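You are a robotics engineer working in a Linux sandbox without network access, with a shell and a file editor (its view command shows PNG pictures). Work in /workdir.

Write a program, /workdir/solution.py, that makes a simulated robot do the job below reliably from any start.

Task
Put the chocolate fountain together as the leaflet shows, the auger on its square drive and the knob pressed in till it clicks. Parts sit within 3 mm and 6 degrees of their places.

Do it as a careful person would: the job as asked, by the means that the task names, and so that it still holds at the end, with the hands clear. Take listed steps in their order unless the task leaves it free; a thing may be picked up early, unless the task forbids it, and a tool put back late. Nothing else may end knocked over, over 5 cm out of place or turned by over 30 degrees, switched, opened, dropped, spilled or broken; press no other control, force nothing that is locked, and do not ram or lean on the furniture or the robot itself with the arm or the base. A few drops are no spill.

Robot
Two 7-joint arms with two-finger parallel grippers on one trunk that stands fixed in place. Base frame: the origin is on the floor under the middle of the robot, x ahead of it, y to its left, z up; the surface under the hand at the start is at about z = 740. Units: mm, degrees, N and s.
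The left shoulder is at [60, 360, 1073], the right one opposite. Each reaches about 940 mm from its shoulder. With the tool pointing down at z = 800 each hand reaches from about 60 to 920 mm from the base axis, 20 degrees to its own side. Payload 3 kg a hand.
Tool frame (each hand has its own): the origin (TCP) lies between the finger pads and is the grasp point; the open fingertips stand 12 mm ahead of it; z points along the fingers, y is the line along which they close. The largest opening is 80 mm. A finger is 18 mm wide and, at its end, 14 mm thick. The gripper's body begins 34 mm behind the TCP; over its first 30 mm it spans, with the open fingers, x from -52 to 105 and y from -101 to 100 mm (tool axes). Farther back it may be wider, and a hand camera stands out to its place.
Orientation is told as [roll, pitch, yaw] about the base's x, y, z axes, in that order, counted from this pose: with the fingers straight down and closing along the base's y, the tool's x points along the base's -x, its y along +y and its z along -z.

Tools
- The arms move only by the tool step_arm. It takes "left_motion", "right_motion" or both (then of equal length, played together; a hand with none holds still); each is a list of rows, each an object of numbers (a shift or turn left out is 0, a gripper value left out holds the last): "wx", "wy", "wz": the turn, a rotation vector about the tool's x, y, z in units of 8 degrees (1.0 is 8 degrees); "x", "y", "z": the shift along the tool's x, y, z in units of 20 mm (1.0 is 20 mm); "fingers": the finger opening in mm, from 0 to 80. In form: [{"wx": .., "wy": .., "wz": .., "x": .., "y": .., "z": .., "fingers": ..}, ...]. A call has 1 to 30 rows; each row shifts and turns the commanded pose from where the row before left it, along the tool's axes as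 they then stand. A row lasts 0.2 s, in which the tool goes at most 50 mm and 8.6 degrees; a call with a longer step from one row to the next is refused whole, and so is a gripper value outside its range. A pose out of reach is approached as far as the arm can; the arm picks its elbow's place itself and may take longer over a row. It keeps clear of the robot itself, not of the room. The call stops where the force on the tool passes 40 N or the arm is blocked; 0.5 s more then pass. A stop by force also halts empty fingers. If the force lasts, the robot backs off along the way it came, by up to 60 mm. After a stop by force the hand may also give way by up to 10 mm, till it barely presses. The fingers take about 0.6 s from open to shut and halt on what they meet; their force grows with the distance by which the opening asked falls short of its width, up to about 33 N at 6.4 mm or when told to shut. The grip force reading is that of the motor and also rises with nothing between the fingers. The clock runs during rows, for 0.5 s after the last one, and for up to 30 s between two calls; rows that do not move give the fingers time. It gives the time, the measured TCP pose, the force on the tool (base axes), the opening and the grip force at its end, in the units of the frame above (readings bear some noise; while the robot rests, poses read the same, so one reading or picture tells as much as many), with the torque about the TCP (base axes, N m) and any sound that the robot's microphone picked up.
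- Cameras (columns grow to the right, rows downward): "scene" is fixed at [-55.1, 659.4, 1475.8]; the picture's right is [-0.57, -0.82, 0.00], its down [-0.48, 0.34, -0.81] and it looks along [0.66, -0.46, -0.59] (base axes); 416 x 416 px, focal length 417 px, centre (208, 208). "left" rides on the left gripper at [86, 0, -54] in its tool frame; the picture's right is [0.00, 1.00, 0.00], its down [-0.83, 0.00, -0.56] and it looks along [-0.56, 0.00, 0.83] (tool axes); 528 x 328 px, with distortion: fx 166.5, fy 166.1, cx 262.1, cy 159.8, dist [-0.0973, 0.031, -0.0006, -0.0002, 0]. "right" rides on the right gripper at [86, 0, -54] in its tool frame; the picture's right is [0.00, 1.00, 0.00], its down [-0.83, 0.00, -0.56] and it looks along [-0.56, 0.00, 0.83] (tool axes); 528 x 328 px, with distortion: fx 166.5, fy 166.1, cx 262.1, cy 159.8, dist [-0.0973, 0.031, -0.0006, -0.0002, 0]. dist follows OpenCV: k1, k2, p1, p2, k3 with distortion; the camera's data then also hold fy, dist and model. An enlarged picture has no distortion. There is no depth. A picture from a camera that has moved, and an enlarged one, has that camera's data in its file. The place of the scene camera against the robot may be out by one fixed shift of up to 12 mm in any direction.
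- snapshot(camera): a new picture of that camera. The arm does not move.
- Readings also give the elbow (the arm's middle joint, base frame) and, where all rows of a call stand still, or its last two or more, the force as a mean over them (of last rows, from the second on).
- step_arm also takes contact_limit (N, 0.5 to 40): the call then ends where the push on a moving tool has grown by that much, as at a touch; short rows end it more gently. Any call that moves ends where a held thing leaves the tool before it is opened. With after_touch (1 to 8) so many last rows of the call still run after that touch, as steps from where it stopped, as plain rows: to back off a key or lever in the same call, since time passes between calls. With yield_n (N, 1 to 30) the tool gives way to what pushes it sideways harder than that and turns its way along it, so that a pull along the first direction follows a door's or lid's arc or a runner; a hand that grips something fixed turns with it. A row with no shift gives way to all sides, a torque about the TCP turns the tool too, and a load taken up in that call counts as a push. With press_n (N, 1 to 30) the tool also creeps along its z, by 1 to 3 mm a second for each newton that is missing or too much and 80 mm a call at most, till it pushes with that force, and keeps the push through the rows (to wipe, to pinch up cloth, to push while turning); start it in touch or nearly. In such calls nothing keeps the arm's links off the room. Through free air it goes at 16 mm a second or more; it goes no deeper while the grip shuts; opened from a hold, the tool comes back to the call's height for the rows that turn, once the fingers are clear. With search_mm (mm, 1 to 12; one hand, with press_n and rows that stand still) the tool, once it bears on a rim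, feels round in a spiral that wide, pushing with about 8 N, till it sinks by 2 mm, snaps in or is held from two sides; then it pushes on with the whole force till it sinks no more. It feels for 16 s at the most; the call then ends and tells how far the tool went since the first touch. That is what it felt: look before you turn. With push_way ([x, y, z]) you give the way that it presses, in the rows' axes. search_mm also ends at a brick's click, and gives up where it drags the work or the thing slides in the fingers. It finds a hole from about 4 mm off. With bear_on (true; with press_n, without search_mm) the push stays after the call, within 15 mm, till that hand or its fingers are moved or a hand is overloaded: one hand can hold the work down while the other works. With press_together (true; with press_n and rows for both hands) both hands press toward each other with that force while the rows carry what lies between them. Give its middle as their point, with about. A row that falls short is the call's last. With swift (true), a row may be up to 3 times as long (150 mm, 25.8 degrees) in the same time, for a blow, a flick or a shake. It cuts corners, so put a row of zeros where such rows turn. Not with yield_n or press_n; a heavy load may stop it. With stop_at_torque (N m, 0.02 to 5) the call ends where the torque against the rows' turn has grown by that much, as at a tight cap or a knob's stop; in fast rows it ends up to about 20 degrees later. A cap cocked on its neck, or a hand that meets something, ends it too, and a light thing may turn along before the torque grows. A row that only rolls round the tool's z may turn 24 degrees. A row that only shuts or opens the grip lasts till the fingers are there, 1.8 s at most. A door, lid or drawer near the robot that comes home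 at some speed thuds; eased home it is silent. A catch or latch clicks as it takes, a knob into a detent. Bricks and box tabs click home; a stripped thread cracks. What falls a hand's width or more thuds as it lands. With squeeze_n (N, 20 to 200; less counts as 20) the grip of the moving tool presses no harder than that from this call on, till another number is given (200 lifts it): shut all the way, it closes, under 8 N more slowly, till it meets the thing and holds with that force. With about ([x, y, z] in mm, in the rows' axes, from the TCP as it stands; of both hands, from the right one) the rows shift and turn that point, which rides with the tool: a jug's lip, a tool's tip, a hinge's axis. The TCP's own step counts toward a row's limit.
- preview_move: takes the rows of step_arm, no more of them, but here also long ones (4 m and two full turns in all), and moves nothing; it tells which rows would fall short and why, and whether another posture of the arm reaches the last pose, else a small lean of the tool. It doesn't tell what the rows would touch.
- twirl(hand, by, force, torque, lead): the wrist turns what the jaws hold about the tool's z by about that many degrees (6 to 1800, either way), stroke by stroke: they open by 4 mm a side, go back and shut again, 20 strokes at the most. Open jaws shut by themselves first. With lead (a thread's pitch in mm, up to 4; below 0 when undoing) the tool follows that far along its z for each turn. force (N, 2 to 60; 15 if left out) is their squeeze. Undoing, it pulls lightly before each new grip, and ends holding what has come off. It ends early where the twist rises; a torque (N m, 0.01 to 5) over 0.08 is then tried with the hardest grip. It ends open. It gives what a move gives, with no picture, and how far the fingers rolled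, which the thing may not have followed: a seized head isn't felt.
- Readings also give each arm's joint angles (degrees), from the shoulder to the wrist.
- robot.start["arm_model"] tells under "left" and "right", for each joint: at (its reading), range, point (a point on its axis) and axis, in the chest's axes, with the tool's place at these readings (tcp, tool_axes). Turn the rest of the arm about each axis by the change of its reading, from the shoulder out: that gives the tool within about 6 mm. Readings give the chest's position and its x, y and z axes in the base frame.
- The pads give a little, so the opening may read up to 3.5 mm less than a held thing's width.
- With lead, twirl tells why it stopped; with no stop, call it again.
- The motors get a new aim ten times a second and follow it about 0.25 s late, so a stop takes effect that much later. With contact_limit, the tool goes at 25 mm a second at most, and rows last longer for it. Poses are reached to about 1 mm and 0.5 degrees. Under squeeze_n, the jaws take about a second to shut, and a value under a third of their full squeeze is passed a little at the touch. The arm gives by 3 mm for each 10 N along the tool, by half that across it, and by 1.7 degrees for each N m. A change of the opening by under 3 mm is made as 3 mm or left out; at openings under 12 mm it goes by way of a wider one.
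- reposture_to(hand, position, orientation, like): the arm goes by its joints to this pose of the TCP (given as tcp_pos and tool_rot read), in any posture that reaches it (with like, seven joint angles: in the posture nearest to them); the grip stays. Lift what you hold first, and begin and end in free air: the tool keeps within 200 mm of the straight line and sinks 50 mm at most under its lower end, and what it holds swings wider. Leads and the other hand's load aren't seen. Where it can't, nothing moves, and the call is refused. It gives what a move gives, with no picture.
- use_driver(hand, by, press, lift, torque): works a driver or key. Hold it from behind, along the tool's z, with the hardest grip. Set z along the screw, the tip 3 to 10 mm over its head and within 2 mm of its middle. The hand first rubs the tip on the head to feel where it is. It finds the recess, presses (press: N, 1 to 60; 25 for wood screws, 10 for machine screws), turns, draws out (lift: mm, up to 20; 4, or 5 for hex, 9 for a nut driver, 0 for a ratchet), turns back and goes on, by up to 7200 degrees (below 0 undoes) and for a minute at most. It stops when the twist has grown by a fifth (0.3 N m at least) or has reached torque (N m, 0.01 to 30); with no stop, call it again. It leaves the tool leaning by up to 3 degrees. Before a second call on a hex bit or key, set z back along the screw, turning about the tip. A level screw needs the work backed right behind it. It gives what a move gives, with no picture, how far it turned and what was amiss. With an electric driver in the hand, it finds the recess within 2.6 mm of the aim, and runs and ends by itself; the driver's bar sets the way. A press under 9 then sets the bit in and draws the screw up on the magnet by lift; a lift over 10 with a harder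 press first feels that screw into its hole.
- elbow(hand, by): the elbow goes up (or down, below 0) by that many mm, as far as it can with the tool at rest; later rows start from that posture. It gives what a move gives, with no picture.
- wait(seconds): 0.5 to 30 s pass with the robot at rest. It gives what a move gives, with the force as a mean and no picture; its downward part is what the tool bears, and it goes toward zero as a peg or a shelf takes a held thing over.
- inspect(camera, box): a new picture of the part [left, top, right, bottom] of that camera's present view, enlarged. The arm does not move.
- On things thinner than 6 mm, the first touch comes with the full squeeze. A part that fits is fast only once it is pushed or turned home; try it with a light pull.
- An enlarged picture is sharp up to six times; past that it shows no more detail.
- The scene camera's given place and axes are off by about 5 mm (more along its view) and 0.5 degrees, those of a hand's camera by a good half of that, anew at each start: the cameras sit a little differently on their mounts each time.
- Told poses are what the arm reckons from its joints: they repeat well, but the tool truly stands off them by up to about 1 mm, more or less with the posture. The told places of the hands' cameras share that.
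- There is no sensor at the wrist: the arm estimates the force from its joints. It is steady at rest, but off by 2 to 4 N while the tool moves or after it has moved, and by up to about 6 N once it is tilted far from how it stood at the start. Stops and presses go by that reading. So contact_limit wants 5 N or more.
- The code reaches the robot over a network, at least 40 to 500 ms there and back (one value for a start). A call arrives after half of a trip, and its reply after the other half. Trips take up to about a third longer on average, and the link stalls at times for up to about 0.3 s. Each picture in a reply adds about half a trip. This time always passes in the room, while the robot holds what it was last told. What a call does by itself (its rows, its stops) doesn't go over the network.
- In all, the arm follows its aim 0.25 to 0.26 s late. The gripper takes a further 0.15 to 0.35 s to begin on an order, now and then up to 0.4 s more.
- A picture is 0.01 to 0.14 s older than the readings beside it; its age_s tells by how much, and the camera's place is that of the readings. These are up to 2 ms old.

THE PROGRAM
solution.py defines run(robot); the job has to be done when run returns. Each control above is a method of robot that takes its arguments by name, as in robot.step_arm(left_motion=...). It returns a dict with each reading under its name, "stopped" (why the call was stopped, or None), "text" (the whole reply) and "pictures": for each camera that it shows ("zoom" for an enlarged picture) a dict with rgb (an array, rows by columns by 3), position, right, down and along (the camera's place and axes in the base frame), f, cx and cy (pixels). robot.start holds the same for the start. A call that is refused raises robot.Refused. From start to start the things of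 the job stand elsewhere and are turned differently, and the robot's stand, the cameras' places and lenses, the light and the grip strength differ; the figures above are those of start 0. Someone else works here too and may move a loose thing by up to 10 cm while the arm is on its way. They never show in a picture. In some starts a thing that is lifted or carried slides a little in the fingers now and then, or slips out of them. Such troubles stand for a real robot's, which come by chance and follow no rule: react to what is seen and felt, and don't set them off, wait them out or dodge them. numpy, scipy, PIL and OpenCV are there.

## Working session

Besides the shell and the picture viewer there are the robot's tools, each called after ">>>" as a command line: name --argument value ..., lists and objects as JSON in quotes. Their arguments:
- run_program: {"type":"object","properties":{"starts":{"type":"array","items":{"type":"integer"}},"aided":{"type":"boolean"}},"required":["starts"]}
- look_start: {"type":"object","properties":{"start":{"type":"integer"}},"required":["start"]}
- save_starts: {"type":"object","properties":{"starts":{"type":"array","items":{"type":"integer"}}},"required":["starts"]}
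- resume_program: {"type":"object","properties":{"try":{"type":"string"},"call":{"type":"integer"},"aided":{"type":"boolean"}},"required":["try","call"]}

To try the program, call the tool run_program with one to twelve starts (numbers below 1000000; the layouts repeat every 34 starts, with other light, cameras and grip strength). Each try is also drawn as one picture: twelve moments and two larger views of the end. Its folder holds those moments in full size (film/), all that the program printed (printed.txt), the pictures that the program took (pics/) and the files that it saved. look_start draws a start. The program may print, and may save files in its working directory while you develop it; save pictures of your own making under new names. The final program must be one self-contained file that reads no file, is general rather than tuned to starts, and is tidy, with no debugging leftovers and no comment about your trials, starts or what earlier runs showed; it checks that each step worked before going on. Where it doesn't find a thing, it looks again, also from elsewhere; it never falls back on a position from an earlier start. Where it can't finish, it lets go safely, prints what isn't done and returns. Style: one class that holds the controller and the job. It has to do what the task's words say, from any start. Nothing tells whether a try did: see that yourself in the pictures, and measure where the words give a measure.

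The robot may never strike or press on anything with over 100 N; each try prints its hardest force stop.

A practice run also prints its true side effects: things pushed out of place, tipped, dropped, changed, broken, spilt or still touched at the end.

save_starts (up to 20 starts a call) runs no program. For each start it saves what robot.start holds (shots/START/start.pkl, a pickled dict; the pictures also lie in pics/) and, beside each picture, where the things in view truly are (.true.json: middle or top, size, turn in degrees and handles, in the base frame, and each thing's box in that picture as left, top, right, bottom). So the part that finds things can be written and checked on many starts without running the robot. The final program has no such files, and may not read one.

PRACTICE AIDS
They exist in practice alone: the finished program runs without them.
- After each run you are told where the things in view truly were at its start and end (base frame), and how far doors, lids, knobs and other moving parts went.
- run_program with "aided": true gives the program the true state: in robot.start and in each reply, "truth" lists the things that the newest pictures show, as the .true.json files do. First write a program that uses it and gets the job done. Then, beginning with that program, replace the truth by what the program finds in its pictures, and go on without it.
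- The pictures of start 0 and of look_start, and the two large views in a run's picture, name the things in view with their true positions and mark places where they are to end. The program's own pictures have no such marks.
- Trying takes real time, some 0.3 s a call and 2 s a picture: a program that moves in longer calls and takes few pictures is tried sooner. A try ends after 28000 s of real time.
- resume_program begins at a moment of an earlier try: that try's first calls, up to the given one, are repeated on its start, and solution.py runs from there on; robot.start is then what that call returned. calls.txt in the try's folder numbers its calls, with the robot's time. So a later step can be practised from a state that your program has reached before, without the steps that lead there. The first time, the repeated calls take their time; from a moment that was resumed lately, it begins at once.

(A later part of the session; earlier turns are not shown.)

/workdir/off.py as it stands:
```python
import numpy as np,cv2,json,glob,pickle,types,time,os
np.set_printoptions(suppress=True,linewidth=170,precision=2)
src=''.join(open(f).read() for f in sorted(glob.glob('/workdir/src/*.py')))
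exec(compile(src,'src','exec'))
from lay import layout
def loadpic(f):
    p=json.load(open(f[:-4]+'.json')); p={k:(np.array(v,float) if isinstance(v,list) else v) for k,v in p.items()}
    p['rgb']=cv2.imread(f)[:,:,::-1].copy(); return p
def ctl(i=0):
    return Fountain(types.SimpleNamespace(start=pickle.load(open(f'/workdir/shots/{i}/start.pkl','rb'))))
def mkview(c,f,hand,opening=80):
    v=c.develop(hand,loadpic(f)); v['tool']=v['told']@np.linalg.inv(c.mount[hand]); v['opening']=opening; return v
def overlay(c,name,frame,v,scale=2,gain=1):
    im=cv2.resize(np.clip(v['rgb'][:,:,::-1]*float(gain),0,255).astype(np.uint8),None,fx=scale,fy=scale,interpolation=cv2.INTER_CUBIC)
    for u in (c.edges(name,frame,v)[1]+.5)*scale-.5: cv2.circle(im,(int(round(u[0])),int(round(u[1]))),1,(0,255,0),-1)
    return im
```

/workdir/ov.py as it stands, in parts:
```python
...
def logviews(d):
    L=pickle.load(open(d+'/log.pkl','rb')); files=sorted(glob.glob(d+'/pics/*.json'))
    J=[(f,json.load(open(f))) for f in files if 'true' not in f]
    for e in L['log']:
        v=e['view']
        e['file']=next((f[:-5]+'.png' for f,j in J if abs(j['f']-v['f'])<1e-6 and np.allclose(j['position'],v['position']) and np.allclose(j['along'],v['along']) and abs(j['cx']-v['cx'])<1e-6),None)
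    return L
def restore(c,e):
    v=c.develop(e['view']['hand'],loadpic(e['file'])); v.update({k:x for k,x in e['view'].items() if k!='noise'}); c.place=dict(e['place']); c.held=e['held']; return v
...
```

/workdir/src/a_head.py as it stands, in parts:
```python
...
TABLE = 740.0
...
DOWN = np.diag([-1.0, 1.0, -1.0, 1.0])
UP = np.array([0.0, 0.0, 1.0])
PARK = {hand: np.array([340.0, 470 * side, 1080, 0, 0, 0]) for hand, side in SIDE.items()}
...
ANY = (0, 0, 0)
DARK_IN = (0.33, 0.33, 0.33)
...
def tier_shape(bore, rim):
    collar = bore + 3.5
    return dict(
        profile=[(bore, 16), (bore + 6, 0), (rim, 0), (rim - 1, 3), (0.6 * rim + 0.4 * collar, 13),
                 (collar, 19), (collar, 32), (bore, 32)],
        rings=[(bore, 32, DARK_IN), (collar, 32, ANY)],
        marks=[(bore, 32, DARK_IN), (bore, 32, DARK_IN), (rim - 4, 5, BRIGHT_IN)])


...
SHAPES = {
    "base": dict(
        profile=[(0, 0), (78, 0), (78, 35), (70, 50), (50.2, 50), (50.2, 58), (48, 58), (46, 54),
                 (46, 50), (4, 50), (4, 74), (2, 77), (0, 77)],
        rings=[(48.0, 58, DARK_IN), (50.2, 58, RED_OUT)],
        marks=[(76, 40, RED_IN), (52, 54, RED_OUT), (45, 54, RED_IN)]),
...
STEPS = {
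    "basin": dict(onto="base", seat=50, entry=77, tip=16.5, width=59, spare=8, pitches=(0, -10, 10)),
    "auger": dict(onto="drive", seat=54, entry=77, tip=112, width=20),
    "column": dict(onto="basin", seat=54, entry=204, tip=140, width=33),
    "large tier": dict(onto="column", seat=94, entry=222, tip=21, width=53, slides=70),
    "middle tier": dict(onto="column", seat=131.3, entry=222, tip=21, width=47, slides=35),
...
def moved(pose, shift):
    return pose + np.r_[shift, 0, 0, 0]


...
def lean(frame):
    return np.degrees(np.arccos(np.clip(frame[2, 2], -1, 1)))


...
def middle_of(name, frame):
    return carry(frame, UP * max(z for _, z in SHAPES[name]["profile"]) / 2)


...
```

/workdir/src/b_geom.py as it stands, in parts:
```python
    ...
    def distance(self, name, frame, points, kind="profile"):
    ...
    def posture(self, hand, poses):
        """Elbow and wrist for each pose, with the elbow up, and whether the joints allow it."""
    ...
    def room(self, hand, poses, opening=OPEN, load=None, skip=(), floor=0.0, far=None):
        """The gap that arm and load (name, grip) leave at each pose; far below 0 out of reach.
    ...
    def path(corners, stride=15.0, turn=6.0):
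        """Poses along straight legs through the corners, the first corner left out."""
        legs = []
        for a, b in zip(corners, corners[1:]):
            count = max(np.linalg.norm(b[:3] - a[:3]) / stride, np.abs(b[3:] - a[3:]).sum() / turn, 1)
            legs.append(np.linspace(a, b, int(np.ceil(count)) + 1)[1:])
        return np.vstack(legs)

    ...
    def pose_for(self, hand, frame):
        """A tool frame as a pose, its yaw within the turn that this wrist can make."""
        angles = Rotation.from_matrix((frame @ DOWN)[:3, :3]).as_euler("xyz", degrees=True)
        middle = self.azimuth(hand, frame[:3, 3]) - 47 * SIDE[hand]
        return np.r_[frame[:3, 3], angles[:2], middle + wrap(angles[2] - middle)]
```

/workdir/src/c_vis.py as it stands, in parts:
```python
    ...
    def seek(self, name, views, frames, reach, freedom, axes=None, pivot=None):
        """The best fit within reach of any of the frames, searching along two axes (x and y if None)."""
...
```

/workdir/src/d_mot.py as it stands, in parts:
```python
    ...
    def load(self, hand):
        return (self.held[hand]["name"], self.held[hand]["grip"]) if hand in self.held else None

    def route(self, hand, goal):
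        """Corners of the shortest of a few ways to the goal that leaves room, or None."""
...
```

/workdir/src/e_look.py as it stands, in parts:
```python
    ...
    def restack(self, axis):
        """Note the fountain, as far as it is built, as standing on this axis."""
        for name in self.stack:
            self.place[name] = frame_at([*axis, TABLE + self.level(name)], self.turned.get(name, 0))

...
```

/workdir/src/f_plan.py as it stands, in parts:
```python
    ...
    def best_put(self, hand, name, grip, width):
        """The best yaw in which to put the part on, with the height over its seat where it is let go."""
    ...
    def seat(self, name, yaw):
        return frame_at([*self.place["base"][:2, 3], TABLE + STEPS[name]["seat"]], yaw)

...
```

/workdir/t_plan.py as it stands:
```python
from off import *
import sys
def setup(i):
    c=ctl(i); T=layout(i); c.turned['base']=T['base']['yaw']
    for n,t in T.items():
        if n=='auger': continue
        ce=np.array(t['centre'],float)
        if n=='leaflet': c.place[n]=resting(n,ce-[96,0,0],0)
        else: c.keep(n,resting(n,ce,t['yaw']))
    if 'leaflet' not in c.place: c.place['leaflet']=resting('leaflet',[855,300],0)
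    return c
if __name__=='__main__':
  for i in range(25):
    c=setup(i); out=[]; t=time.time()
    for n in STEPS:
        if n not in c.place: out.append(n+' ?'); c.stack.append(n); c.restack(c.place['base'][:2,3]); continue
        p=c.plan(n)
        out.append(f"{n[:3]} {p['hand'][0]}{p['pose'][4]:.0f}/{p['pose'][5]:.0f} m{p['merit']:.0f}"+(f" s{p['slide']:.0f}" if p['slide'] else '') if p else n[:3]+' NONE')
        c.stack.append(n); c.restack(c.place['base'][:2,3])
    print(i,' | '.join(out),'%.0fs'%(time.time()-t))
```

View /tmp/m.png

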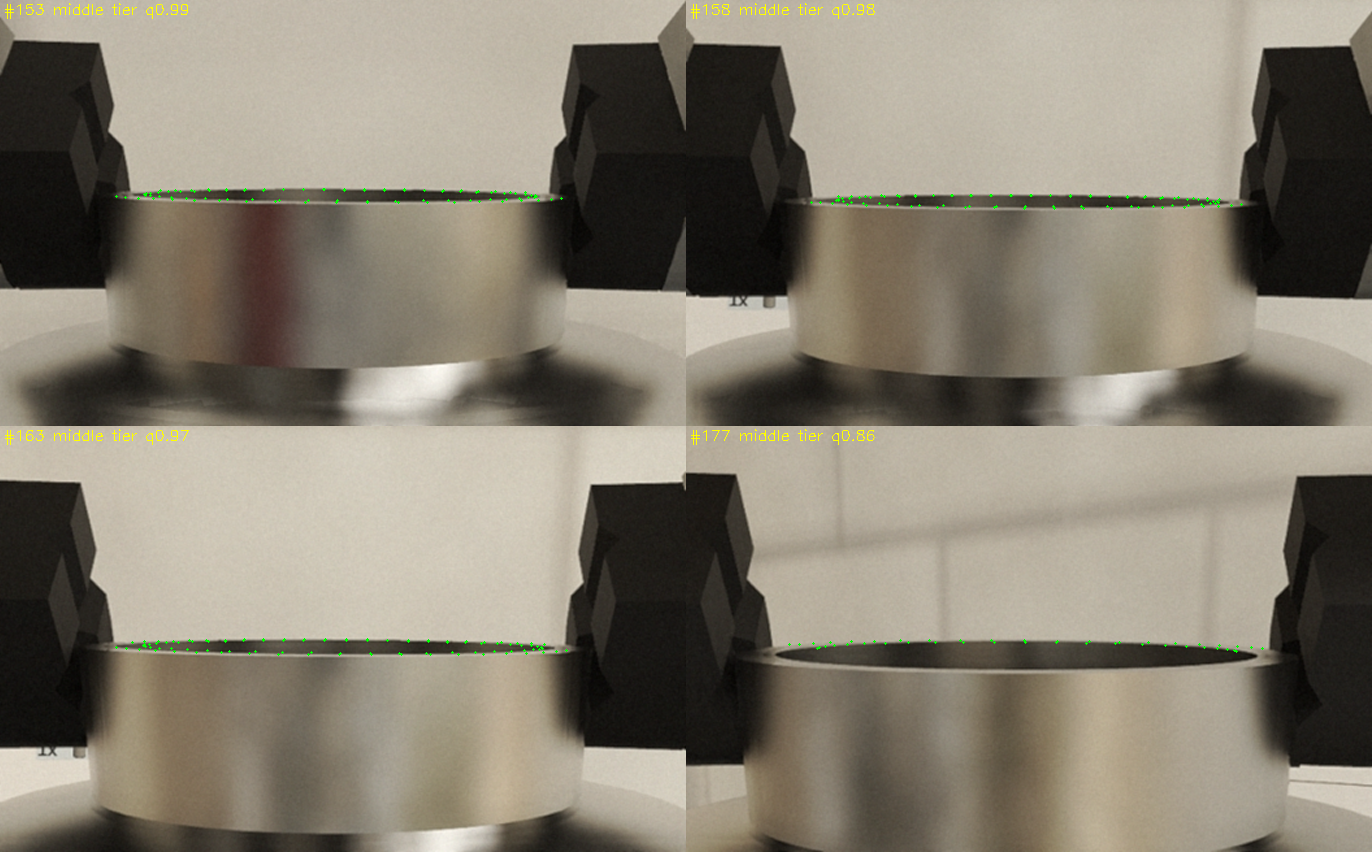

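```bash
cd /workdir && cat > t_refit.py <<'EOF'
# refit logged measurements of given names with the present source; print error to truth
from ov import *
import sys
def entries(pattern,names):
    for d in sorted(glob.glob(pattern)):
        if not os.path.exists(d+'/log.pkl'): continue
        for e in logviews(d)['log']:
            if e['name'] in names and e['truth'] and e['file']: yield d,e
def refit(c,e):
    v=restore(c,e); F,q=c.seek(e['name'],[v],e['frames'],e['reach'],e['freedom'],**e['k']); return v,F,q
if __name__=='__main__':
    c=ctl(0)
    E=[(d,e) for d,e in entries('runs/016*',['large tier','middle tier','small tier']) if np.linalg.norm(middle_of(e['name'],e['frames'][len(e['frames'])//2])-e['truth']['centre'])<14]
    res={}
    for var in ('old','walls','walls+foot','walls+foot+rim','walls+rim'):
        for n,(b,r) in {'large tier':(23,68),'middle tier':(20,56),'small tier':(17,44)}.items():
            s=tier_shape(b,r); col=b+3.5; s['rings']=[(b,32,DARK_IN),(col,32,ANY)]; s['walls']=[]
            if 'walls' in var: s['walls']=[(col,19,32,ANY)]
            if 'foot' in var: s['rings'].append((col,19,ANY))
            if 'rim' in var: s['rings'].append((r,0.5,ANY))
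            SHAPES[n]=s
        for d,e in E:
            v,F,q=refit(c,e); err=middle_of(e['name'],F)-e['truth']['centre']
            res.setdefault((d[-6:],e['n'],e['name'][:3],'H' if e['held'] else ('C' if F[2,3]>800 else 'T'),round(Rotation.from_matrix((v['tool']@DOWN)[:3,:3]).as_euler('xyz',degrees=True)[1])),[]).append(f"q{q:.2f} {np.hypot(*err[:2]):4.1f} {err[2]:4.1f} l{lean(F):3.1f}")
    for k,v in res.items(): print(*k,'|',' | '.join(v))
EOF
python3 t_refit.py
```

```text
start0 9 lar T 12 | q0.97  1.6  8.6 l0.0 | q0.92  1.6  8.5 l0.0 | q0.92  1.8  8.0 l0.0 | q0.88  1.7  8.2 l0.0 | q0.62  2.9  6.3 l0.0
start0 17 mid T 12 | q0.98  1.4 -0.9 l0.0 | q0.91  1.5 -1.0 l0.0 | q0.89  1.3 -0.7 l0.0 | q0.75  0.9  0.4 l0.0 | q0.74  0.9  0.8 l0.0
start0 18 sma T 12 | q0.94  1.6 -1.3 l0.0 | q0.92  1.6 -1.3 l0.0 | q0.91  1.6 -1.3 l0.0 | q0.73  1.6 -1.4 l0.0 | q0.71  1.6 -1.3 l0.0
start0 44 mid T 12 | q0.98  1.6 -0.0 l0.0 | q0.91  1.6 -0.0 l0.0 | q0.90  1.5 -0.0 l0.0 | q0.67  1.5  0.0 l0.0 | q0.65  1.5  0.0 l0.0
start0 44 sma T 12 | q0.94  1.2 -0.0 l0.0 | q0.93  1.2 -0.0 l0.0 | q0.91  1.2 -0.0 l0.0 | q0.71  1.2 -0.0 l0.0 | q0.71  1.2 -0.0 l0.0
start0 58 lar T 12 | q0.98  0.6  0.0 l0.0 | q0.93  0.6  0.0 l0.0 | q0.93  0.6  0.0 l0.0 | q0.87  0.5  0.0 l0.0 | q0.86  0.5  0.0 l0.0
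start0 149 lar T 0 | q0.83  1.5  0.1 l0.0 | q0.81  1.5  0.1 l0.0 | q0.86  1.5  0.1 l0.0 | q0.85  1.5  0.1 l0.0 | q0.84  1.5  0.1 l0.0
start0 155 lar H 0 | q0.94  1.9  1.3 l0.2 | q0.90  1.9  1.3 l0.1 | q0.89  1.9  1.1 l0.1 | q0.90  1.9  1.1 l0.1 | q0.90  1.9  1.3 l0.2
start0 162 lar H 0 | q0.81  1.3  0.7 l0.1 | q0.82  1.4  0.6 l0.1 | q0.83  1.6  0.4 l0.2 | q0.83  1.6  0.4 l0.3 | q0.82  1.4  0.6 l0.1
start0 172 lar C 0 | q0.66  1.8  0.8 l0.8 | q0.73  1.8  0.7 l0.6 | q0.73  1.8  0.9 l0.3 | q0.74  1.9  0.8 l0.3 | q0.67  1.7  0.8 l0.8
start0 176 mid T 0 | q0.92  0.4  0.2 l0.0 | q0.89  0.4  0.1 l0.0 | q0.90  0.4  0.1 l0.0 | q0.84  0.4  0.1 l0.0 | q0.81  0.4  0.1 l0.0
start0 182 mid H 0 | q0.96  1.8  1.0 l0.3 | q0.96  1.8  1.0 l0.2 | q0.92  1.5  0.8 l0.2 | q0.92  1.5  0.8 l0.2 | q0.96  1.8  1.0 l0.3
start0 188 mid H 0 | q0.74  1.7  0.7 l0.2 | q0.73  1.5  0.5 l0.1 | q0.76  1.3  0.4 l0.1 | q0.75  1.2  0.4 l0.1 | q0.73  1.5  0.5 l0.1
start0 194 mid C 0 | q0.64  1.0  0.1 l0.4 | q0.73  1.0  0.1 l0.4 | q0.76  0.9  0.1 l0.2 | q0.74  0.9 -0.1 l0.4 | q0.71  1.0 -0.0 l0.5
start0 197 sma T 0 | q0.96  0.9  0.1 l0.0 | q0.95  0.9  0.1 l0.0 | q0.94  0.9  0.0 l0.0 | q0.88  0.9  0.0 l0.0 | q0.87  0.9  0.0 l0.0
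start0 203 sma H 0 | q0.94  0.9  0.7 l0.2 | q0.94  0.9  0.7 l0.2 | q0.94  0.4  0.5 l0.1 | q0.90  0.5  0.5 l0.1 | q0.91  1.5  1.1 l0.6
start0 208 sma H 0 | q0.88  2.3  1.4 l0.1 | q0.88  2.3  1.4 l0.1 | q0.88  1.7  1.0 l0.3 | q0.88  1.9  1.1 l0.2 | q0.88  2.0  1.2 l0.2
start0 218 sma C 0 | q0.67  0.4  0.3 l0.3 | q0.74  0.1  0.2 l0.2 | q0.78  0.2  0.2 l0.1 | q0.76  0.2  0.1 l0.4 | q0.73  0.2  0.1 l0.4
start1 8 lar T 12 | q0.89  4.9 -2.5 l0.0 | q0.88  4.9 -2.7 l0.0 | q0.88  4.8 -3.0 l0.0 | q0.84  4.9 -2.8 l0.0 | q0.84  4.9 -2.6 l0.0
start1 9 mid T 12 | q0.85  3.9 -3.9 l0.0 | q0.79  3.8 -3.9 l0.0 | q0.79  4.4 -3.3 l0.0 | q0.71  5.5 -2.3 l0.0 | q0.68  5.6 -2.2 l0.0
start1 23 sma T 12 | q0.96  4.3 -3.6 l0.0 | q0.91  4.3 -3.8 l0.0 | q0.93  4.3 -3.9 l0.0 | q0.80  4.5 -2.5 l0.0 | q0.79  4.6 -2.3 l0.0
start1 38 lar T 12 | q0.89  1.1  0.0 l0.0 | q0.88  1.1 -0.0 l0.0 | q0.86  1.1 -0.0 l0.0 | q0.83  1.1 -0.0 l0.0 | q0.84  1.1  0.0 l0.0
start1 38 mid T 12 | q1.00  1.3 -0.0 l0.0 | q0.96  1.3 -0.0 l0.0 | q0.97  1.3  0.0 l0.0 | q0.78  1.3  0.0 l0.0 | q0.74  1.3  0.0 l0.0
start1 38 sma T 12 | q0.96  0.2 -0.0 l0.0 | q0.91  0.2 -0.0 l0.0 | q0.90  0.2 -0.0 l0.0 | q0.78  0.1  0.0 l0.0 | q0.77  0.1  0.0 l0.0
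start1 123 lar T -12 | q0.94  0.7  0.1 l0.0 | q0.93  0.7  0.1 l0.0 | q0.91  0.6  0.1 l0.0 | q0.91  0.6  0.1 l0.0 | q0.93  0.7  0.1 l0.0
start1 129 lar H -12 | q1.00  1.1  1.0 l0.1 | q1.00  1.1  1.0 l0.1 | q0.99  0.9  0.9 l0.1 | q0.99  0.8  0.9 l0.0 | q1.00  1.2  1.0 l0.1
start1 134 lar H -12 | q0.98  0.9  0.5 l0.3 | q0.98  0.9  0.5 l0.3 | q0.96  0.5  0.4 l0.2 | q0.96  0.6  0.4 l0.2 | q0.98  0.9  0.5 l0.3
start1 143 lar C -13 | q0.57  0.5 -0.1 l0.5 | q0.58  0.4 -0.2 l0.1 | q0.68  0.4 -0.3 l0.2 | q0.68  0.4 -0.3 l0.2 | q0.58  0.4 -0.2 l0.1
start1 147 mid T -34 | q1.00  1.0  0.1 l0.0 | q0.99  1.0  0.0 l0.0 | q0.97  0.9  0.0 l0.0 | q0.97  0.9  0.0 l0.0 | q0.99  1.0  0.0 l0.0
start1 153 mid H -34 | q0.99  2.7 -0.0 l0.3 | q0.99  2.7 -0.0 l0.3 | q0.95  0.8  0.1 l0.3 | q0.95  0.8  0.1 l0.3 | q0.99  4.1 -0.1 l0.2
start1 158 mid H -34 | q0.98  8.2  0.4 l0.2 | q0.98  6.3  0.5 l0.2 | q0.95  0.5  0.6 l0.3 | q0.95  0.5  0.6 l0.3 | q0.95  8.4  0.4 l0.2
start1 163 mid H -34 | q0.97  9.3  0.1 l0.3 | q0.95  9.4  0.1 l0.3 | q0.95  0.5  0.3 l0.2 | q0.95  0.5  0.3 l0.2 | q0.95  9.5  0.1 l0.3
start1 168 mid H -34 | q0.98 10.0 -0.1 l0.2 | q0.98  5.5  0.0 l0.1 | q0.92  0.4  0.2 l0.1 | q0.73 10.0 -0.1 l0.2 | q0.95 10.0 -0.1 l0.2
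start1 173 mid H -34 | q0.87 13.9 -0.2 l3.5 | q0.83  5.4 -0.1 l3.9 | q0.68  4.3 -0.1 l1.1 | q0.69  4.5 -0.1 l1.1 | q0.83  5.3 -0.1 l3.9
start1 190 lar H 12 | q0.22 11.0  0.0 l0.0 | q0.24 11.0  0.0 l0.0 | q0.46  1.8  0.0 l0.0 | q0.44  1.7  0.0 l0.0 | q0.34  1.7  0.0 l0.0
start1 203 lar H 0 | q0.34  1.2 -0.0 l0.0 | q0.36  1.3 -0.0 l0.0 | q0.41  1.2 -0.0 l0.0 | q0.37  2.9  0.0 l0.0 | q0.38  2.9  0.0 l0.0
start2 20 lar T 12 | q0.93  1.5 -7.7 l0.0 | q0.94  1.5 -7.8 l0.0 | q0.89  1.5 -7.6 l0.0 | q0.88  1.5 -7.8 l0.0 | q0.91  1.5 -8.0 l0.0
start2 21 mid T 12 | q0.99  0.7 -6.9 l0.0 | q0.92  0.8 -7.0 l0.0 | q0.92  0.5 -6.7 l0.0 | q0.80  0.8 -5.4 l0.0 | q0.78  1.1 -5.2 l0.0
start2 22 sma T 12 | q0.98  0.2 -7.5 l0.0 | q0.90  0.3 -7.3 l0.0 | q0.90  0.4 -7.0 l0.0 | q0.71  1.2 -5.8 l0.0 | q0.68  1.3 -5.8 l0.0
start2 48 lar T 12 | q0.93  1.3 -0.0 l0.0 | q0.94  1.3 -0.0 l0.0 | q0.90  1.3 -0.0 l0.0 | q0.88  1.3 -0.0 l0.0 | q0.90  1.3 -0.0 l0.0
start2 48 mid T 12 | q0.98  1.7 -0.0 l0.0 | q0.93  1.6 -0.0 l0.0 | q0.92  1.7 -0.0 l0.0 | q0.76  1.7 -0.0 l0.0 | q0.74  1.7 -0.0 l0.0
start2 48 sma T 12 | q0.98  2.1 -0.0 l0.0 | q0.90  2.1 -0.0 l0.0 | q0.89  2.1 -0.0 l0.0 | q0.70  2.1  0.0 l0.0 | q0.67  2.2  0.0 l0.0
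start2 149 lar T 0 | q0.87  1.0  0.1 l0.0 | q0.85  1.0  0.1 l0.0 | q0.86  1.0  0.1 l0.0 | q0.85  1.0  0.1 l0.0 | q0.83  1.0  0.1 l0.0
start2 155 lar H 0 | q0.97  1.0  0.9 l0.2 | q0.97  1.0  0.9 l0.2 | q0.96  0.7  0.8 l0.1 | q0.96  0.7  0.8 l0.2 | q0.97  0.9  0.9 l0.2
start2 162 lar H 0 | q0.90  0.9  1.0 l0.4 | q0.90  0.9  1.0 l0.4 | q0.90  0.6  0.8 l0.3 | q0.90  0.6  0.8 l0.3 | q0.90  1.0  1.0 l0.5
start2 168 lar C 0 | q0.70  1.2  0.1 l0.5 | q0.71  1.2  0.0 l0.6 | q0.73  1.2 -0.0 l0.5 | q0.69  1.2  0.0 l0.5 | q0.72  1.1  1.2 l0.9
start2 171 mid T -12 | q1.00  1.0  0.1 l0.0 | q0.98  1.0  0.0 l0.0 | q0.98  1.0  0.0 l0.0 | q0.96  1.0  0.0 l0.0 | q0.95  1.0  0.0 l0.0
start2 178 mid H -12 | q1.00  1.0  1.3 l0.2 | q1.00  1.0  1.3 l0.2 | q1.00  0.6  1.2 l0.1 | q1.00  0.6  1.2 l0.1 | q1.00  0.9  1.3 l0.2
start2 183 mid H -12 | q0.89  1.3  1.0 l0.1 | q0.89  1.3  1.0 l0.1 | q0.90  1.0  0.8 l0.2 | q0.90  1.0  0.8 l0.2 | q0.88  1.4  1.0 l0.1
start2 189 mid C -12 | q0.68  0.9  0.3 l0.2 | q0.71  0.9  0.3 l0.0 | q0.79  0.9  0.2 l0.1 | q0.79  0.9  0.2 l0.1 | q0.71  0.8  0.3 l0.0
start2 192 sma T 0 | q0.98  0.8  0.1 l0.0 | q0.93  0.8  0.1 l0.0 | q0.95  0.8  0.1 l0.0 | q0.86  0.9  0.1 l0.0 | q0.85  0.9  0.1 l0.0
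start2 198 sma H 0 | q0.93  1.8  1.3 l0.6 | q0.93  1.9  1.3 l0.7 | q0.91  1.0  0.7 l0.1 | q0.87  1.3  1.0 l0.3 | q0.87  1.9  1.4 l0.7
start2 203 sma H -1 | q0.90  1.4  1.2 l0.1 | q0.90  1.4  1.2 l0.1 | q0.90  1.2  1.0 l0.3 | q0.89  1.3  1.1 l0.2 | q0.89  1.4  1.2 l0.2
start2 213 sma C -1 | q0.75  1.3  0.4 l0.4 | q0.78  1.2  0.3 l0.2 | q0.79  1.2  0.4 l0.1 | q0.78  1.2  0.5 l0.2 | q0.74  1.4  0.4 l1.0
start3 9 lar T 12 | q0.94  5.3 -3.9 l0.0 | q0.95  5.3 -4.1 l0.0 | q0.94  5.3 -4.1 l0.0 | q0.81  5.4 -3.2 l0.0 | q0.80  5.4 -3.0 l0.0
start3 10 mid T 12 | q0.98  6.1 -2.7 l0.0 | q0.90  6.1 -2.8 l0.0 | q0.90  6.0 -2.6 l0.0 | q0.76  5.2 -1.4 l0.0 | q0.73  4.8 -0.8 l0.0
start3 11 sma T 12 | q0.96  5.4 -3.9 l0.0 | q0.93  5.5 -4.2 l0.0 | q0.94  5.7 -4.6 l0.0 | q0.79  5.4 -3.8 l0.0 | q0.76  5.3 -3.3 l0.0
start3 37 lar T 12 | q0.93  0.4 -0.0 l0.0 | q0.94  0.4 -0.0 l0.0 | q0.92  0.5 -0.0 l0.0 | q0.81  0.5 -0.0 l0.0 | q0.80  0.4 -0.0 l0.0
start3 37 mid T 12 | q0.98  1.2 -0.0 l0.0 | q0.91  1.2 -0.0 l0.0 | q0.90  1.2 -0.0 l0.0 | q0.70  1.2  0.0 l0.0 | q0.66  1.2  0.0 l0.0
start3 37 sma T 12 | q0.95  1.6 -0.0 l0.0 | q0.90  1.6 -0.0 l0.0 | q0.90  1.6 -0.0 l0.0 | q0.78  1.6 -0.0 l0.0 | q0.75  1.5 -0.0 l0.0
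start3 126 lar T 0 | q0.83  0.2  0.1 l0.0 | q0.82  0.2  0.1 l0.0 | q0.79  0.3  0.1 l0.0 | q0.78  0.3  0.1 l0.0 | q0.81  0.2  0.1 l0.0
start3 132 lar H 0 | q0.96  1.3  1.5 l0.6 | q0.93  1.2  1.5 l0.5 | q0.89  1.1  1.4 l0.5 | q0.89  1.2  1.4 l0.5 | q0.93  1.2  1.5 l0.5
start3 138 lar H 0 | q0.82  1.2  1.5 l0.1 | q0.81  1.0  1.4 l0.0 | q0.80  0.8  1.3 l0.1 | q0.80  0.8  1.3 l0.1 | q0.80  1.1  1.4 l0.0
start3 145 lar C 0 | q0.47  1.1  3.5 l0.4 | q0.48  0.8  1.4 l0.2 | q0.62  0.7  0.8 l0.2 | q0.60  0.8  1.6 l0.5 | q0.53  0.7  2.0 l0.7
start3 146 lar C 0 | q0.46  1.6  4.4 l0.2 | q0.50  0.7  2.8 l0.8 | q0.61  0.8  2.1 l0.0 | q0.64  0.9  2.9 l0.4 | q0.55  0.8  2.6 l0.5
start3 150 mid T -12 | q0.94  0.4  0.1 l0.0 | q0.91  0.5  0.1 l0.0 | q0.90  0.5  0.1 l0.0 | q0.88  0.5  0.1 l0.0 | q0.89  0.5  0.1 l0.0
start3 156 mid H -12 | q0.99  1.2  0.7 l0.1 | q0.99  1.2  0.7 l0.1 | q0.97  1.0  0.6 l0.1 | q0.97  1.0  0.6 l0.1 | q0.99  1.3  0.7 l0.1
start3 161 mid H -12 | q0.93  1.5  1.0 l0.2 | q0.93  1.5  1.0 l0.2 | q0.94  1.3  0.9 l0.3 | q0.94  1.3  0.9 l0.3 | q0.93  1.5  1.0 l0.2
start3 168 mid C -12 | q0.66  1.0  0.3 l0.1 | q0.64  1.1  0.1 l0.4 | q0.68  1.1  0.2 l0.6 | q0.70  1.1  0.2 l0.7 | q0.63  1.1  0.1 l0.4
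start3 171 sma T 0 | q0.96  0.5  0.1 l0.0 | q0.92  0.6  0.1 l0.0 | q0.91  0.6  0.1 l0.0 | q0.80  0.6  0.1 l0.0 | q0.78  0.6  0.1 l0.0
start3 177 sma H 0 | q0.90  1.5  1.3 l0.2 | q0.90  1.5  1.3 l0.2 | q0.87  1.1  1.0 l0.1 | q0.83  1.3  1.1 l0.1 | q0.87  1.7  1.4 l0.3
start3 182 sma H 0 | q0.85  1.3  1.6 l0.2 | q0.85  1.4  1.6 l0.2 | q0.83  0.9  1.3 l0.2 | q0.81  0.9  1.3 l0.2 | q0.83  1.4  1.6 l0.2
start3 188 sma C 0 | q0.71  1.2  0.3 l0.2 | q0.71  1.2  0.3 l0.3 | q0.73  1.1  0.2 l0.2 | q0.73  1.2  0.2 l0.5 | q0.73  1.2  0.2 l0.5
start4 17 lar T 12 | q0.93  2.7  1.1 l0.0 | q0.91  2.9  0.6 l0.0 | q0.90  2.8  0.7 l0.0 | q0.81  2.7  1.2 l0.0 | q0.79  2.6  1.4 l0.0
start4 18 mid T 12 | q0.98  2.8  1.0 l0.0 | q0.95  2.8  0.9 l0.0 | q0.94  2.7  1.1 l0.0 | q0.83  2.1  1.8 l0.0 | q0.82  2.1  1.8 l0.0
start4 28 sma T 12 | q1.00  2.6  0.9 l0.0 | q0.92  2.7  0.7 l0.0 | q0.90  2.8  0.5 l0.0 | q0.80  1.9  2.3 l0.0 | q0.79  1.7  2.6 l0.0
start4 42 lar T 12 | q0.93  0.6  0.0 l0.0 | q0.90  0.6 -0.0 l0.0 | q0.90  0.6 -0.0 l0.0 | q0.80  0.6  0.0 l0.0 | q0.78  0.6  0.0 l0.0
start4 42 mid T 12 | q0.98  0.5  0.0 l0.0 | q0.95  0.5  0.0 l0.0 | q0.94  0.4  0.0 l0.0 | q0.81  0.4  0.0 l0.0 | q0.78  0.5  0.0 l0.0
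start4 42 sma T 12 | q1.00  0.2  0.0 l0.0 | q0.92  0.2 -0.0 l0.0 | q0.91  0.2 -0.0 l0.0 | q0.77  0.3  0.0 l0.0 | q0.76  0.3  0.0 l0.0
start4 125 lar T 0 | q0.84  0.6  0.1 l0.0 | q0.80  0.6  0.1 l0.0 | q0.86  0.6  0.1 l0.0 | q0.84  0.6  0.1 l0.0 | q0.81  0.6  0.1 l0.0
start4 131 lar H 0 | q0.94  1.0  0.3 l0.1 | q0.93  0.8  0.2 l0.1 | q0.90  0.9  0.2 l0.1 | q0.90  0.8  0.2 l0.1 | q0.92  0.8  0.2 l0.1
start4 138 lar H 0 | q0.83  1.1  0.8 l0.1 | q0.79  0.7  0.6 l0.2 | q0.83  0.7  0.5 l0.3 | q0.84  0.7  0.5 l0.3 | q0.81  0.8  0.6 l0.2
start4 144 lar C 0 | q0.59  1.2  0.2 l0.3 | q0.61  1.2  0.1 l0.3 | q0.67  1.2  0.0 l0.1 | q0.64  1.2  0.0 l0.1 | q0.61  1.3  0.2 l1.0
start4 147 mid T -24 | q1.00  0.9 -0.0 l0.0 | q0.98  0.9 -0.0 l0.0 | q0.99  0.9 -0.0 l0.0 | q0.99  0.9 -0.0 l0.0 | q0.98  0.9 -0.0 l0.0
start4 153 mid H -24 | q0.82  1.0  0.6 l0.1 | q0.82  1.0  0.6 l0.1 | q0.83  0.8  0.5 l0.1 | q0.83  0.8  0.5 l0.1 | q0.82  1.5  0.7 l0.1
start4 158 mid H -24 | q0.81  2.0  0.5 l0.3 | q0.81  2.0  0.5 l0.3 | q0.82  1.6  0.4 l0.2 | q0.82  1.6  0.4 l0.2 | q0.81  2.0  0.5 l0.3
start4 164 mid C -24 | q0.62  0.9 -0.2 l0.3 | q0.64  0.8 -0.3 l0.2 | q0.72  0.8 -0.2 l0.1 | q0.72  0.8 -0.3 l0.1 | q0.64  0.8 -0.3 l0.1
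start4 167 sma T 0 | q0.96  1.1  0.1 l0.0 | q0.91  1.1  0.1 l0.0 | q0.91  1.1  0.1 l0.0 | q0.86  1.1  0.1 l0.0 | q0.85  1.1  0.1 l0.0
start4 173 sma H 0 | q0.95  1.8  0.8 l0.4 | q0.95  1.9  0.8 l0.5 | q0.94  1.3  0.5 l0.3 | q0.90  1.3  0.5 l0.2 | q0.92  1.9  0.9 l0.5
start4 178 sma H 0 | q0.91  2.1  1.1 l0.4 | q0.91  2.1  1.1 l0.4 | q0.93  1.8  0.9 l0.3 | q0.93  1.8  0.9 l0.3 | q0.91  2.1  1.1 l0.4
start4 185 sma C 0 | q0.68  1.2  0.4 l0.4 | q0.76  1.0  0.2 l0.1 | q0.77  1.0  0.2 l0.1 | q0.74  1.0  0.2 l0.1 | q0.66  0.9  1.4 l1.8
start6 7 lar T 12 | q0.89  4.1 -3.5 l0.0 | q0.91  4.1 -3.4 l0.0 | q0.80  4.1 -3.4 l0.0 | q0.84  4.0 -3.8 l0.0 | q0.92  4.0 -3.8 l0.0
start6 10 sma T 12 | q0.95  3.9 -1.8 l0.0 | q0.94  3.9 -2.1 l0.0 | q0.94  4.0 -2.4 l0.0 | q0.78  3.9 -1.9 l0.0 | q0.76  3.8 -1.7 l0.0
start6 24 mid T 12 | q0.98  5.1 -0.8 l0.0 | q0.92  5.2 -0.9 l0.0 | q0.89  5.1 -0.8 l0.0 | q0.76  4.5 -0.1 l0.0 | q0.74  4.5 -0.1 l0.0
start6 39 lar T 12 | q0.89  0.9 -0.0 l0.0 | q0.89  0.9 -0.0 l0.0 | q0.79  0.9 -0.0 l0.0 | q0.75  0.9 -0.0 l0.0 | q0.83  0.9 -0.0 l0.0
start6 39 sma T 12 | q0.94  0.4 -0.0 l0.0 | q0.93  0.4 -0.0 l0.0 | q0.90  0.4 -0.0 l0.0 | q0.74  0.5 -0.0 l0.0 | q0.74  0.5 -0.0 l0.0
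start6 39 mid T 12 | q0.98  1.2 -0.0 l0.0 | q0.92  1.2 -0.0 l0.0 | q0.87  1.2 -0.0 l0.0 | q0.73  1.1 -0.0 l0.0 | q0.72  1.1 -0.0 l0.0
start6 158 lar T 0 | q0.82  1.1  0.2 l0.0 | q0.92  1.1  0.2 l0.0 | q0.90  1.0  0.1 l0.0 | q0.90  1.0  0.1 l0.0 | q0.91  1.1  0.2 l0.0
start6 164 lar H 0 | q0.93  1.0  1.2 l0.4 | q0.93  1.0  1.2 l0.4 | q0.90  1.2  1.1 l0.4 | q0.90  1.2  1.1 l0.4 | q0.93  1.0  1.2 l0.4
start6 169 lar H 1 | q0.80  0.8  1.1 l0.5 | q0.80  0.8  1.1 l0.5 | q0.81  0.8  1.1 l0.4 | q0.81  0.8  1.1 l0.4 | q0.80  0.8  1.1 l0.5
start6 175 lar C 0 | q0.56  1.0  0.2 l0.3 | q0.65  1.0  0.1 l0.3 | q0.72  1.0  0.1 l0.3 | q0.69  1.0  0.1 l0.3 | q0.61  1.0  0.1 l0.3
start6 178 mid T -24 | q0.99  0.6  0.2 l0.0 | q0.98  0.6  0.2 l0.0 | q0.97  0.6  0.1 l0.0 | q0.97  0.6  0.1 l0.0 | q0.98  0.6  0.2 l0.0
start6 184 mid H -24 | q0.86  1.0  0.9 l0.2 | q0.86  1.0  0.9 l0.2 | q0.87  1.0  0.8 l0.2 | q0.87  1.0  0.8 l0.2 | q0.86  1.0  0.8 l0.2
start6 189 mid H -24 | q0.82  0.3  0.5 l0.1 | q0.82  0.3  0.5 l0.1 | q0.84  0.4  0.5 l0.2 | q0.84  0.4  0.5 l0.1 | q0.82  0.3  0.5 l0.1
start6 196 mid C -24 | q0.63  0.2  0.5 l0.2 | q0.69  0.2  0.4 l0.3 | q0.73  0.2  0.4 l0.4 | q0.73  0.2  0.4 l0.3 | q0.69  0.2  0.4 l0.4
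start6 199 sma T 0 | q0.97  0.7  0.1 l0.0 | q0.94  0.7  0.1 l0.0 | q0.93  0.7  0.1 l0.0 | q0.88  0.7  0.1 l0.0 | q0.86  0.7  0.1 l0.0
start6 206 sma H 0 | q0.95  1.2  1.8 l0.3 | q0.95  1.2  1.8 l0.3 | q0.96  1.2  1.6 l0.1 | q0.93  1.2  1.5 l0.0 | q0.93  1.3  1.8 l0.3
start6 211 sma H -1 | q0.84  0.2  1.1 l0.2 | q0.84  0.2  1.1 l0.2 | q0.83  0.3  0.9 l0.4 | q0.81  0.2  1.0 l0.3 | q0.82  0.2  1.1 l0.2
start6 219 sma C -1 | q0.61  0.9  1.0 l0.3 | q0.68  1.2  0.4 l0.3 | q0.74  1.2  0.3 l0.2 | q0.73  1.2  0.3 l0.4 | q0.72  1.2  0.3 l0.4
```

```bash
cd /workdir && python3 - <<'EOF'
import re
p='src/a_head.py'; s=open(p).read()
s=s.replace("rings=[(bore, 32, DARK_IN), (collar, 32, ANY)],","rings=[(bore, 32, DARK_IN), (collar, 32, ANY), (collar, 19, ANY)], walls=[(collar, 19, 32, ANY)],")
open(p,'w').write(s)
EOF
cat > t_top.py <<'EOF'
# top-view drawings of the knob's neighbourhood
from t_plan import *
def draw(c,cen,half=170,sc=1.0):
    xs=np.arange(cen[0]+half,cen[0]-half,-1/sc); ys=np.arange(cen[1]+half,cen[1]-half,-1/sc)
    G=np.stack(np.meshgrid(xs,ys,indexing='ij'),-1); im=np.zeros(G.shape[:2]+(3,),np.uint8)
    for z in (3,11,19,30,45,60,80,120,200):
        P=np.dstack([G,np.full(G.shape[:2],TABLE+z)])
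        for n,f in c.place.items():
            m=c.distance(n,f,P,'hull')<=0
            im[m]=(0,0,255) if n=='knob' else (min(255,70+z*1.5),)*3
    return im
if __name__=='__main__':
    ims=[]
    for i in range(25):
        c=setup(i); k=middle_of('knob',c.place['knob'])
        for n in list(STEPS)[:-1]: c.stack.append(n)
        c.restack(c.place['base'][:2,3])
        im=draw(c,k,170,0.75); cv2.putText(im,f"{i} ({k[0]:.0f},{k[1]:.0f})",(3,14),0,.5,(0,255,255)); cv2.rectangle(im,(0,0),im.shape[1::-1],(0,120,0)); ims.append(im[:255,:255])
    cv2.imwrite('/tmp/m.png',np.vstack([np.hstack(ims[i:i+5]) for i in range(0,25,5)]))
EOF
python3 t_top.py; cat lay.py
```

```text
import json,numpy as np,glob
NAMES={'fountain base':'base','fountain basin':'basin','auger':'auger','fountain column':'column','large fountain tier':'large tier','middle fountain tier':'middle tier','small fountain tier':'small tier','fountain crown':'crown','crown knob':'knob','auger stand':'auger stand','knob stand':'knob stand','leaflet':'leaflet','chocolate drops tub':'tub'}
def layout(i):
    T={}
    for c in ['scene','left','right']:
        for x in json.load(open(f'/workdir/shots/{i}/pics/000_{c}.true.json'))['things']: T[NAMES[x['name']]]=x
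    for f in glob.glob(f'/workdir/runs/*_start{i}/truth.json'):
        for x in json.load(open(f)).values(): T[NAMES[x['name']]]=x
    return T
if __name__=='__main__':
    for i in range(25):
        T=layout(i)
        print(i,' '.join(f"{k[:2]+k[-2:]}({v['centre'][0]:.0f},{v['centre'][1]:.0f})" for k,v in T.items() if k in('column','middle tier','small tier','crown','knob stand','auger','leaflet','tub')))
    print(layout(9)['tub'])
```

View /tmp/m.png

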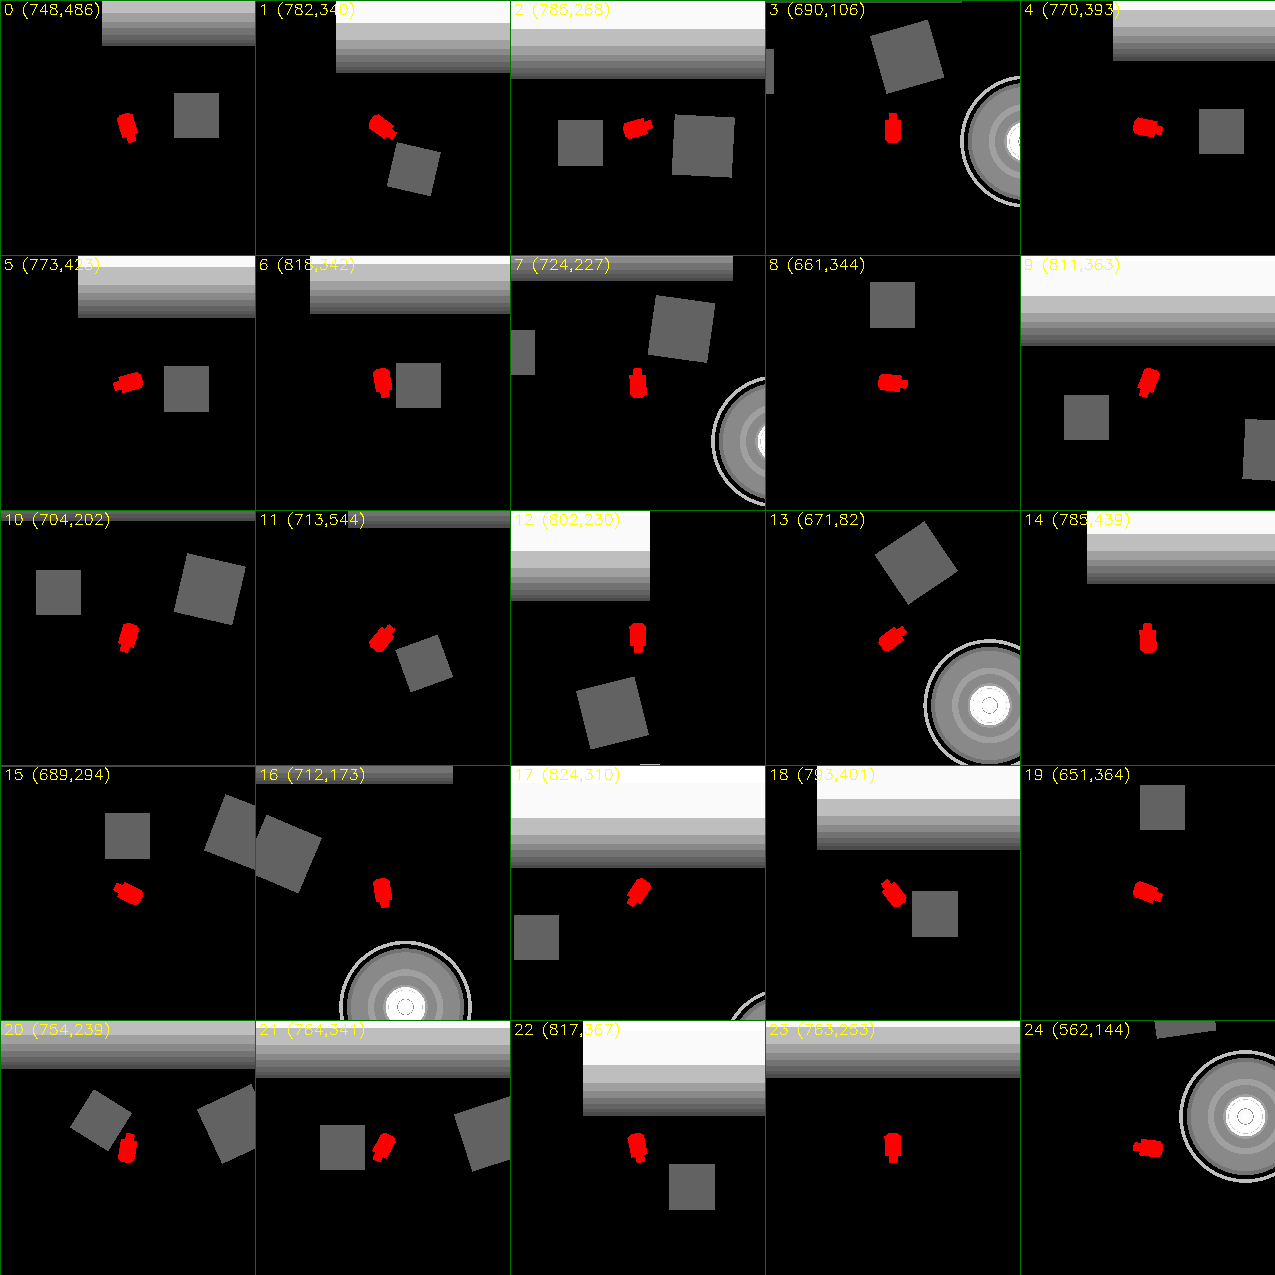

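```bash
cd /workdir && awk '/fit knob/{f=1} f' runs/016_start0/log.txt | grep -vE '^(  File|    [a-z~ ^]|Traceback|>> park)' | cut -c1-170 | tail -32; for s in 2 3 6; do python3 - <<EOF
import pickle,numpy as np
np.set_printoptions(suppress=True,precision=1)
L=pickle.load(open('runs/016_start$s/log.pkl','rb')); P=L['state']['place']
print($s,P['leaflet'][:2,3],np.degrees(np.arctan2(P['leaflet'][1,0],P['leaflet'][0,0])),L['truth'].get('leaflet',{}).get('centre'),L['truth'].get('leaflet',{}).get('yaw'))
EOF
done
```

```text
   #253 t386 l n3 [604.8 440.4 752.6] [-0.1 -0.1  0.3] F [-0.3  0.5  0.3] w 30.7  
   #254 t387 l n6 [604.7 440.8 817.5] [-0.1 -0.1  0.3] F [0.7 0.3 1. ] w 30.7  
   #255 t390 l n8 [618.3 440.7 821.4] [-0.7 44.9 -0.5] F [1.7 0.7 0.7] w 30.7  
  #256 seek knob l q0.76 [581.6 437.8 751. ] lean 90.0 yaw 179.9 d [ 0.  -2.7  0. ] truth d[1.1 0.8 0. ] yaw -90.0 tilt 90 0.5s
PLAN knob left [618.8 437.7 756.8  -0.   45.   -0.1] merit 35 22
>> pick
   #257 t392 l n3 [618.3 440.8 821.4] [-0.6 44.8 -0.4] F [1.8 0.8 0.7] w 39.6  
   #258 t393 l n4 [618.1 437.6 787. ] [ 0.4 45.   0.4] F [1.9 1.3 0.6] w 39.6  
   #259 t396 l n9 [619.5 437.5 757.4] [-0.2 45.3 -0.6] F [1.8 1.2 1.2] w 39.6 {'contact_limit': 8} 
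   #260 t398 l n3 [619.5 437.7 757.4] [-0.2 45.3 -0.1] F [1.1 2.5 1.5] w 20.4  
   #261 t399 l n6 [618.9 437.9 797.2] [-0.2 45.3 -0.1] F [1.4 1.  0.4] w 20.4  
>> put left
  #262 seek knob l q0.90 [581.1 437.8 790. ] lean 88.1 yaw 180.0 d [ 0.1 -0.1 -0.8] truth d[ 1.5  0.8 -0.3] yaw -90.0 tilt 90 0.2s
!! put no free way for the left arm
>> fit knob
>> put left
  #263 seek knob l q0.90 [581.  437.9 789.8] lean 88.4 yaw 179.9 d [-0.   0.1 -0.2] truth d[ 1.5  0.9 -0.6] yaw -90.0 tilt 90 0.2s
!! put no free way for the left arm
>> fit knob
>> put left
  #264 seek knob l q0.92 [581.1 437.9 790. ] lean 88.3 yaw 179.9 d [ 0.  -0.   0.2] truth d[ 1.5  0.8 -0.4] yaw -90.0 tilt 90 0.2s
!! put no free way for the left arm
>> fit knob
>> put left
  #265 seek knob l q0.85 [581.  437.9 790. ] lean 88.7 yaw 179.9 d [-0.   0.1  0. ] truth d[ 1.5  0.9 -0.5] yaw -90.0 tilt 90 0.2s
!! put no free way for the left arm
>> fit knob
>> put left
  #266 seek knob l q0.94 [581.1 437.9 790. ] lean 88.3 yaw 179.9 d [ 0. -0. -0.] truth d[ 1.6  0.8 -0.4] yaw -90.0 tilt 90 0.2s
!! put no free way for the left arm
RuntimeError: no free way for the left arm

2 [844.9 312. ] -0.3748420002991334 [944.0, 308.0, 873.0] -91.0
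3 [851.6 237.4] 0.017379635890216582 [951.0, 234.0, 873.0] -90.0
6 [907.3 220.9] 0.5504732651449388 [1004.0, 220.0, 873.0] -90.0
```

```bash
cd /workdir && cat > t_route.py <<'EOF'
from off import *
L=pickle.load(open('runs/016_start0/log.pkl','rb')); c=ctl(0)
c.__dict__.update(L['state'])
r=dict(c.reading); r.update(left_tcp_pos=[618.9,437.9,797.2],left_tool_rot=[-.2,45.3,-.1],left_grip_width=20.4,right_tcp_pos=PARK['right'][:3],right_tool_rot=[0,0,0]); c.reading=r
h='left'; name,grip=c.load(h)
put=c.best_put(h,name,grip,20.4); print(put)
for yaw in range(0,360,15):
    g=moved(c.pose_for(h,c.seat(name,yaw)@np.linalg.inv(grip)),45*UP)
    print(yaw,g,c.posture(h,g)[2],c.room(h,g,20,c.load(h)), None if not c.posture(h,g)[2][0] else c.route(h,g) is not None)
EOF
python3 t_route.py
```

```text
{'yaw': 150, 'slide': np.float64(0.0), 'merit': np.float64(24.916784511151953)}
0 [ 617.34   75.07 1040.03   -0.23  -43.03 -180.06] [False] [-1000.] None
15 [ 617.16   76.65 1040.03   -0.23  -43.03 -165.06] [ True] [29.94] True
30 [ 616.58   78.13 1040.03   -0.23  -43.03 -150.06] [ True] [29.94] True
45 [ 615.64   79.41 1040.03   -0.23  -43.03 -135.06] [ True] [29.94] True
60 [ 614.39   80.4  1040.03   -0.23  -43.03 -120.06] [ True] [29.94] True
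75 [ 612.93   81.03 1040.03   -0.23  -43.03 -105.06] [ True] [29.94] True
90 [ 611.36   81.27 1040.03   -0.23  -43.03  -90.06] [ True] [29.94] True
105 [ 609.78   81.08 1040.03   -0.23  -43.03  -75.06] [ True] [29.94] True
120 [ 608.3    80.5  1040.03   -0.23  -43.03  -60.06] [ True] [29.94] True
135 [ 607.03   79.56 1040.03   -0.23  -43.03  -45.06] [ True] [29.94] True
150 [ 606.04   78.31 1040.03   -0.23  -43.03  -30.06] [ True] [29.94] False
165 [ 605.4    76.85 1040.03   -0.23  -43.03  -15.06] [False] [-1000.] None
180 [ 605.17   75.28 1040.03   -0.23  -43.03   -0.06] [ True] [29.94] True
195 [ 605.35   73.7  1040.03   -0.23  -43.03   14.94] [ True] [29.94] True
210 [ 605.93   72.22 1040.03   -0.23  -43.03   29.94] [False] [-1000.] None
225 [ 606.88   70.95 1040.03   -0.23  -43.03   44.94] [False] [-1000.] None
240 [ 608.12   69.96 1040.03   -0.23  -43.03   59.94] [False] [-1000.] None
255 [ 609.58   69.32 1040.03   -0.23  -43.03   74.94] [False] [-1000.] None
270 [ 611.15   69.09 1040.03   -0.23  -43.03   89.94] [False] [-1000.] None
285 [ 612.73   69.27 1040.03   -0.23  -43.03  104.94] [False] [-1000.] None
300 [ 614.21   69.85 1040.03   -0.23  -43.03 -240.06] [False] [-1000.] None
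315 [ 615.49   70.8  1040.03   -0.23  -43.03 -225.06] [False] [-1000.] None
330 [ 616.48   72.04 1040.03   -0.23  -43.03 -210.06] [False] [-1000.] None
345 [ 617.11   73.5  1040.03   -0.23  -43.03 -195.06] [False] [-1000.] None
```

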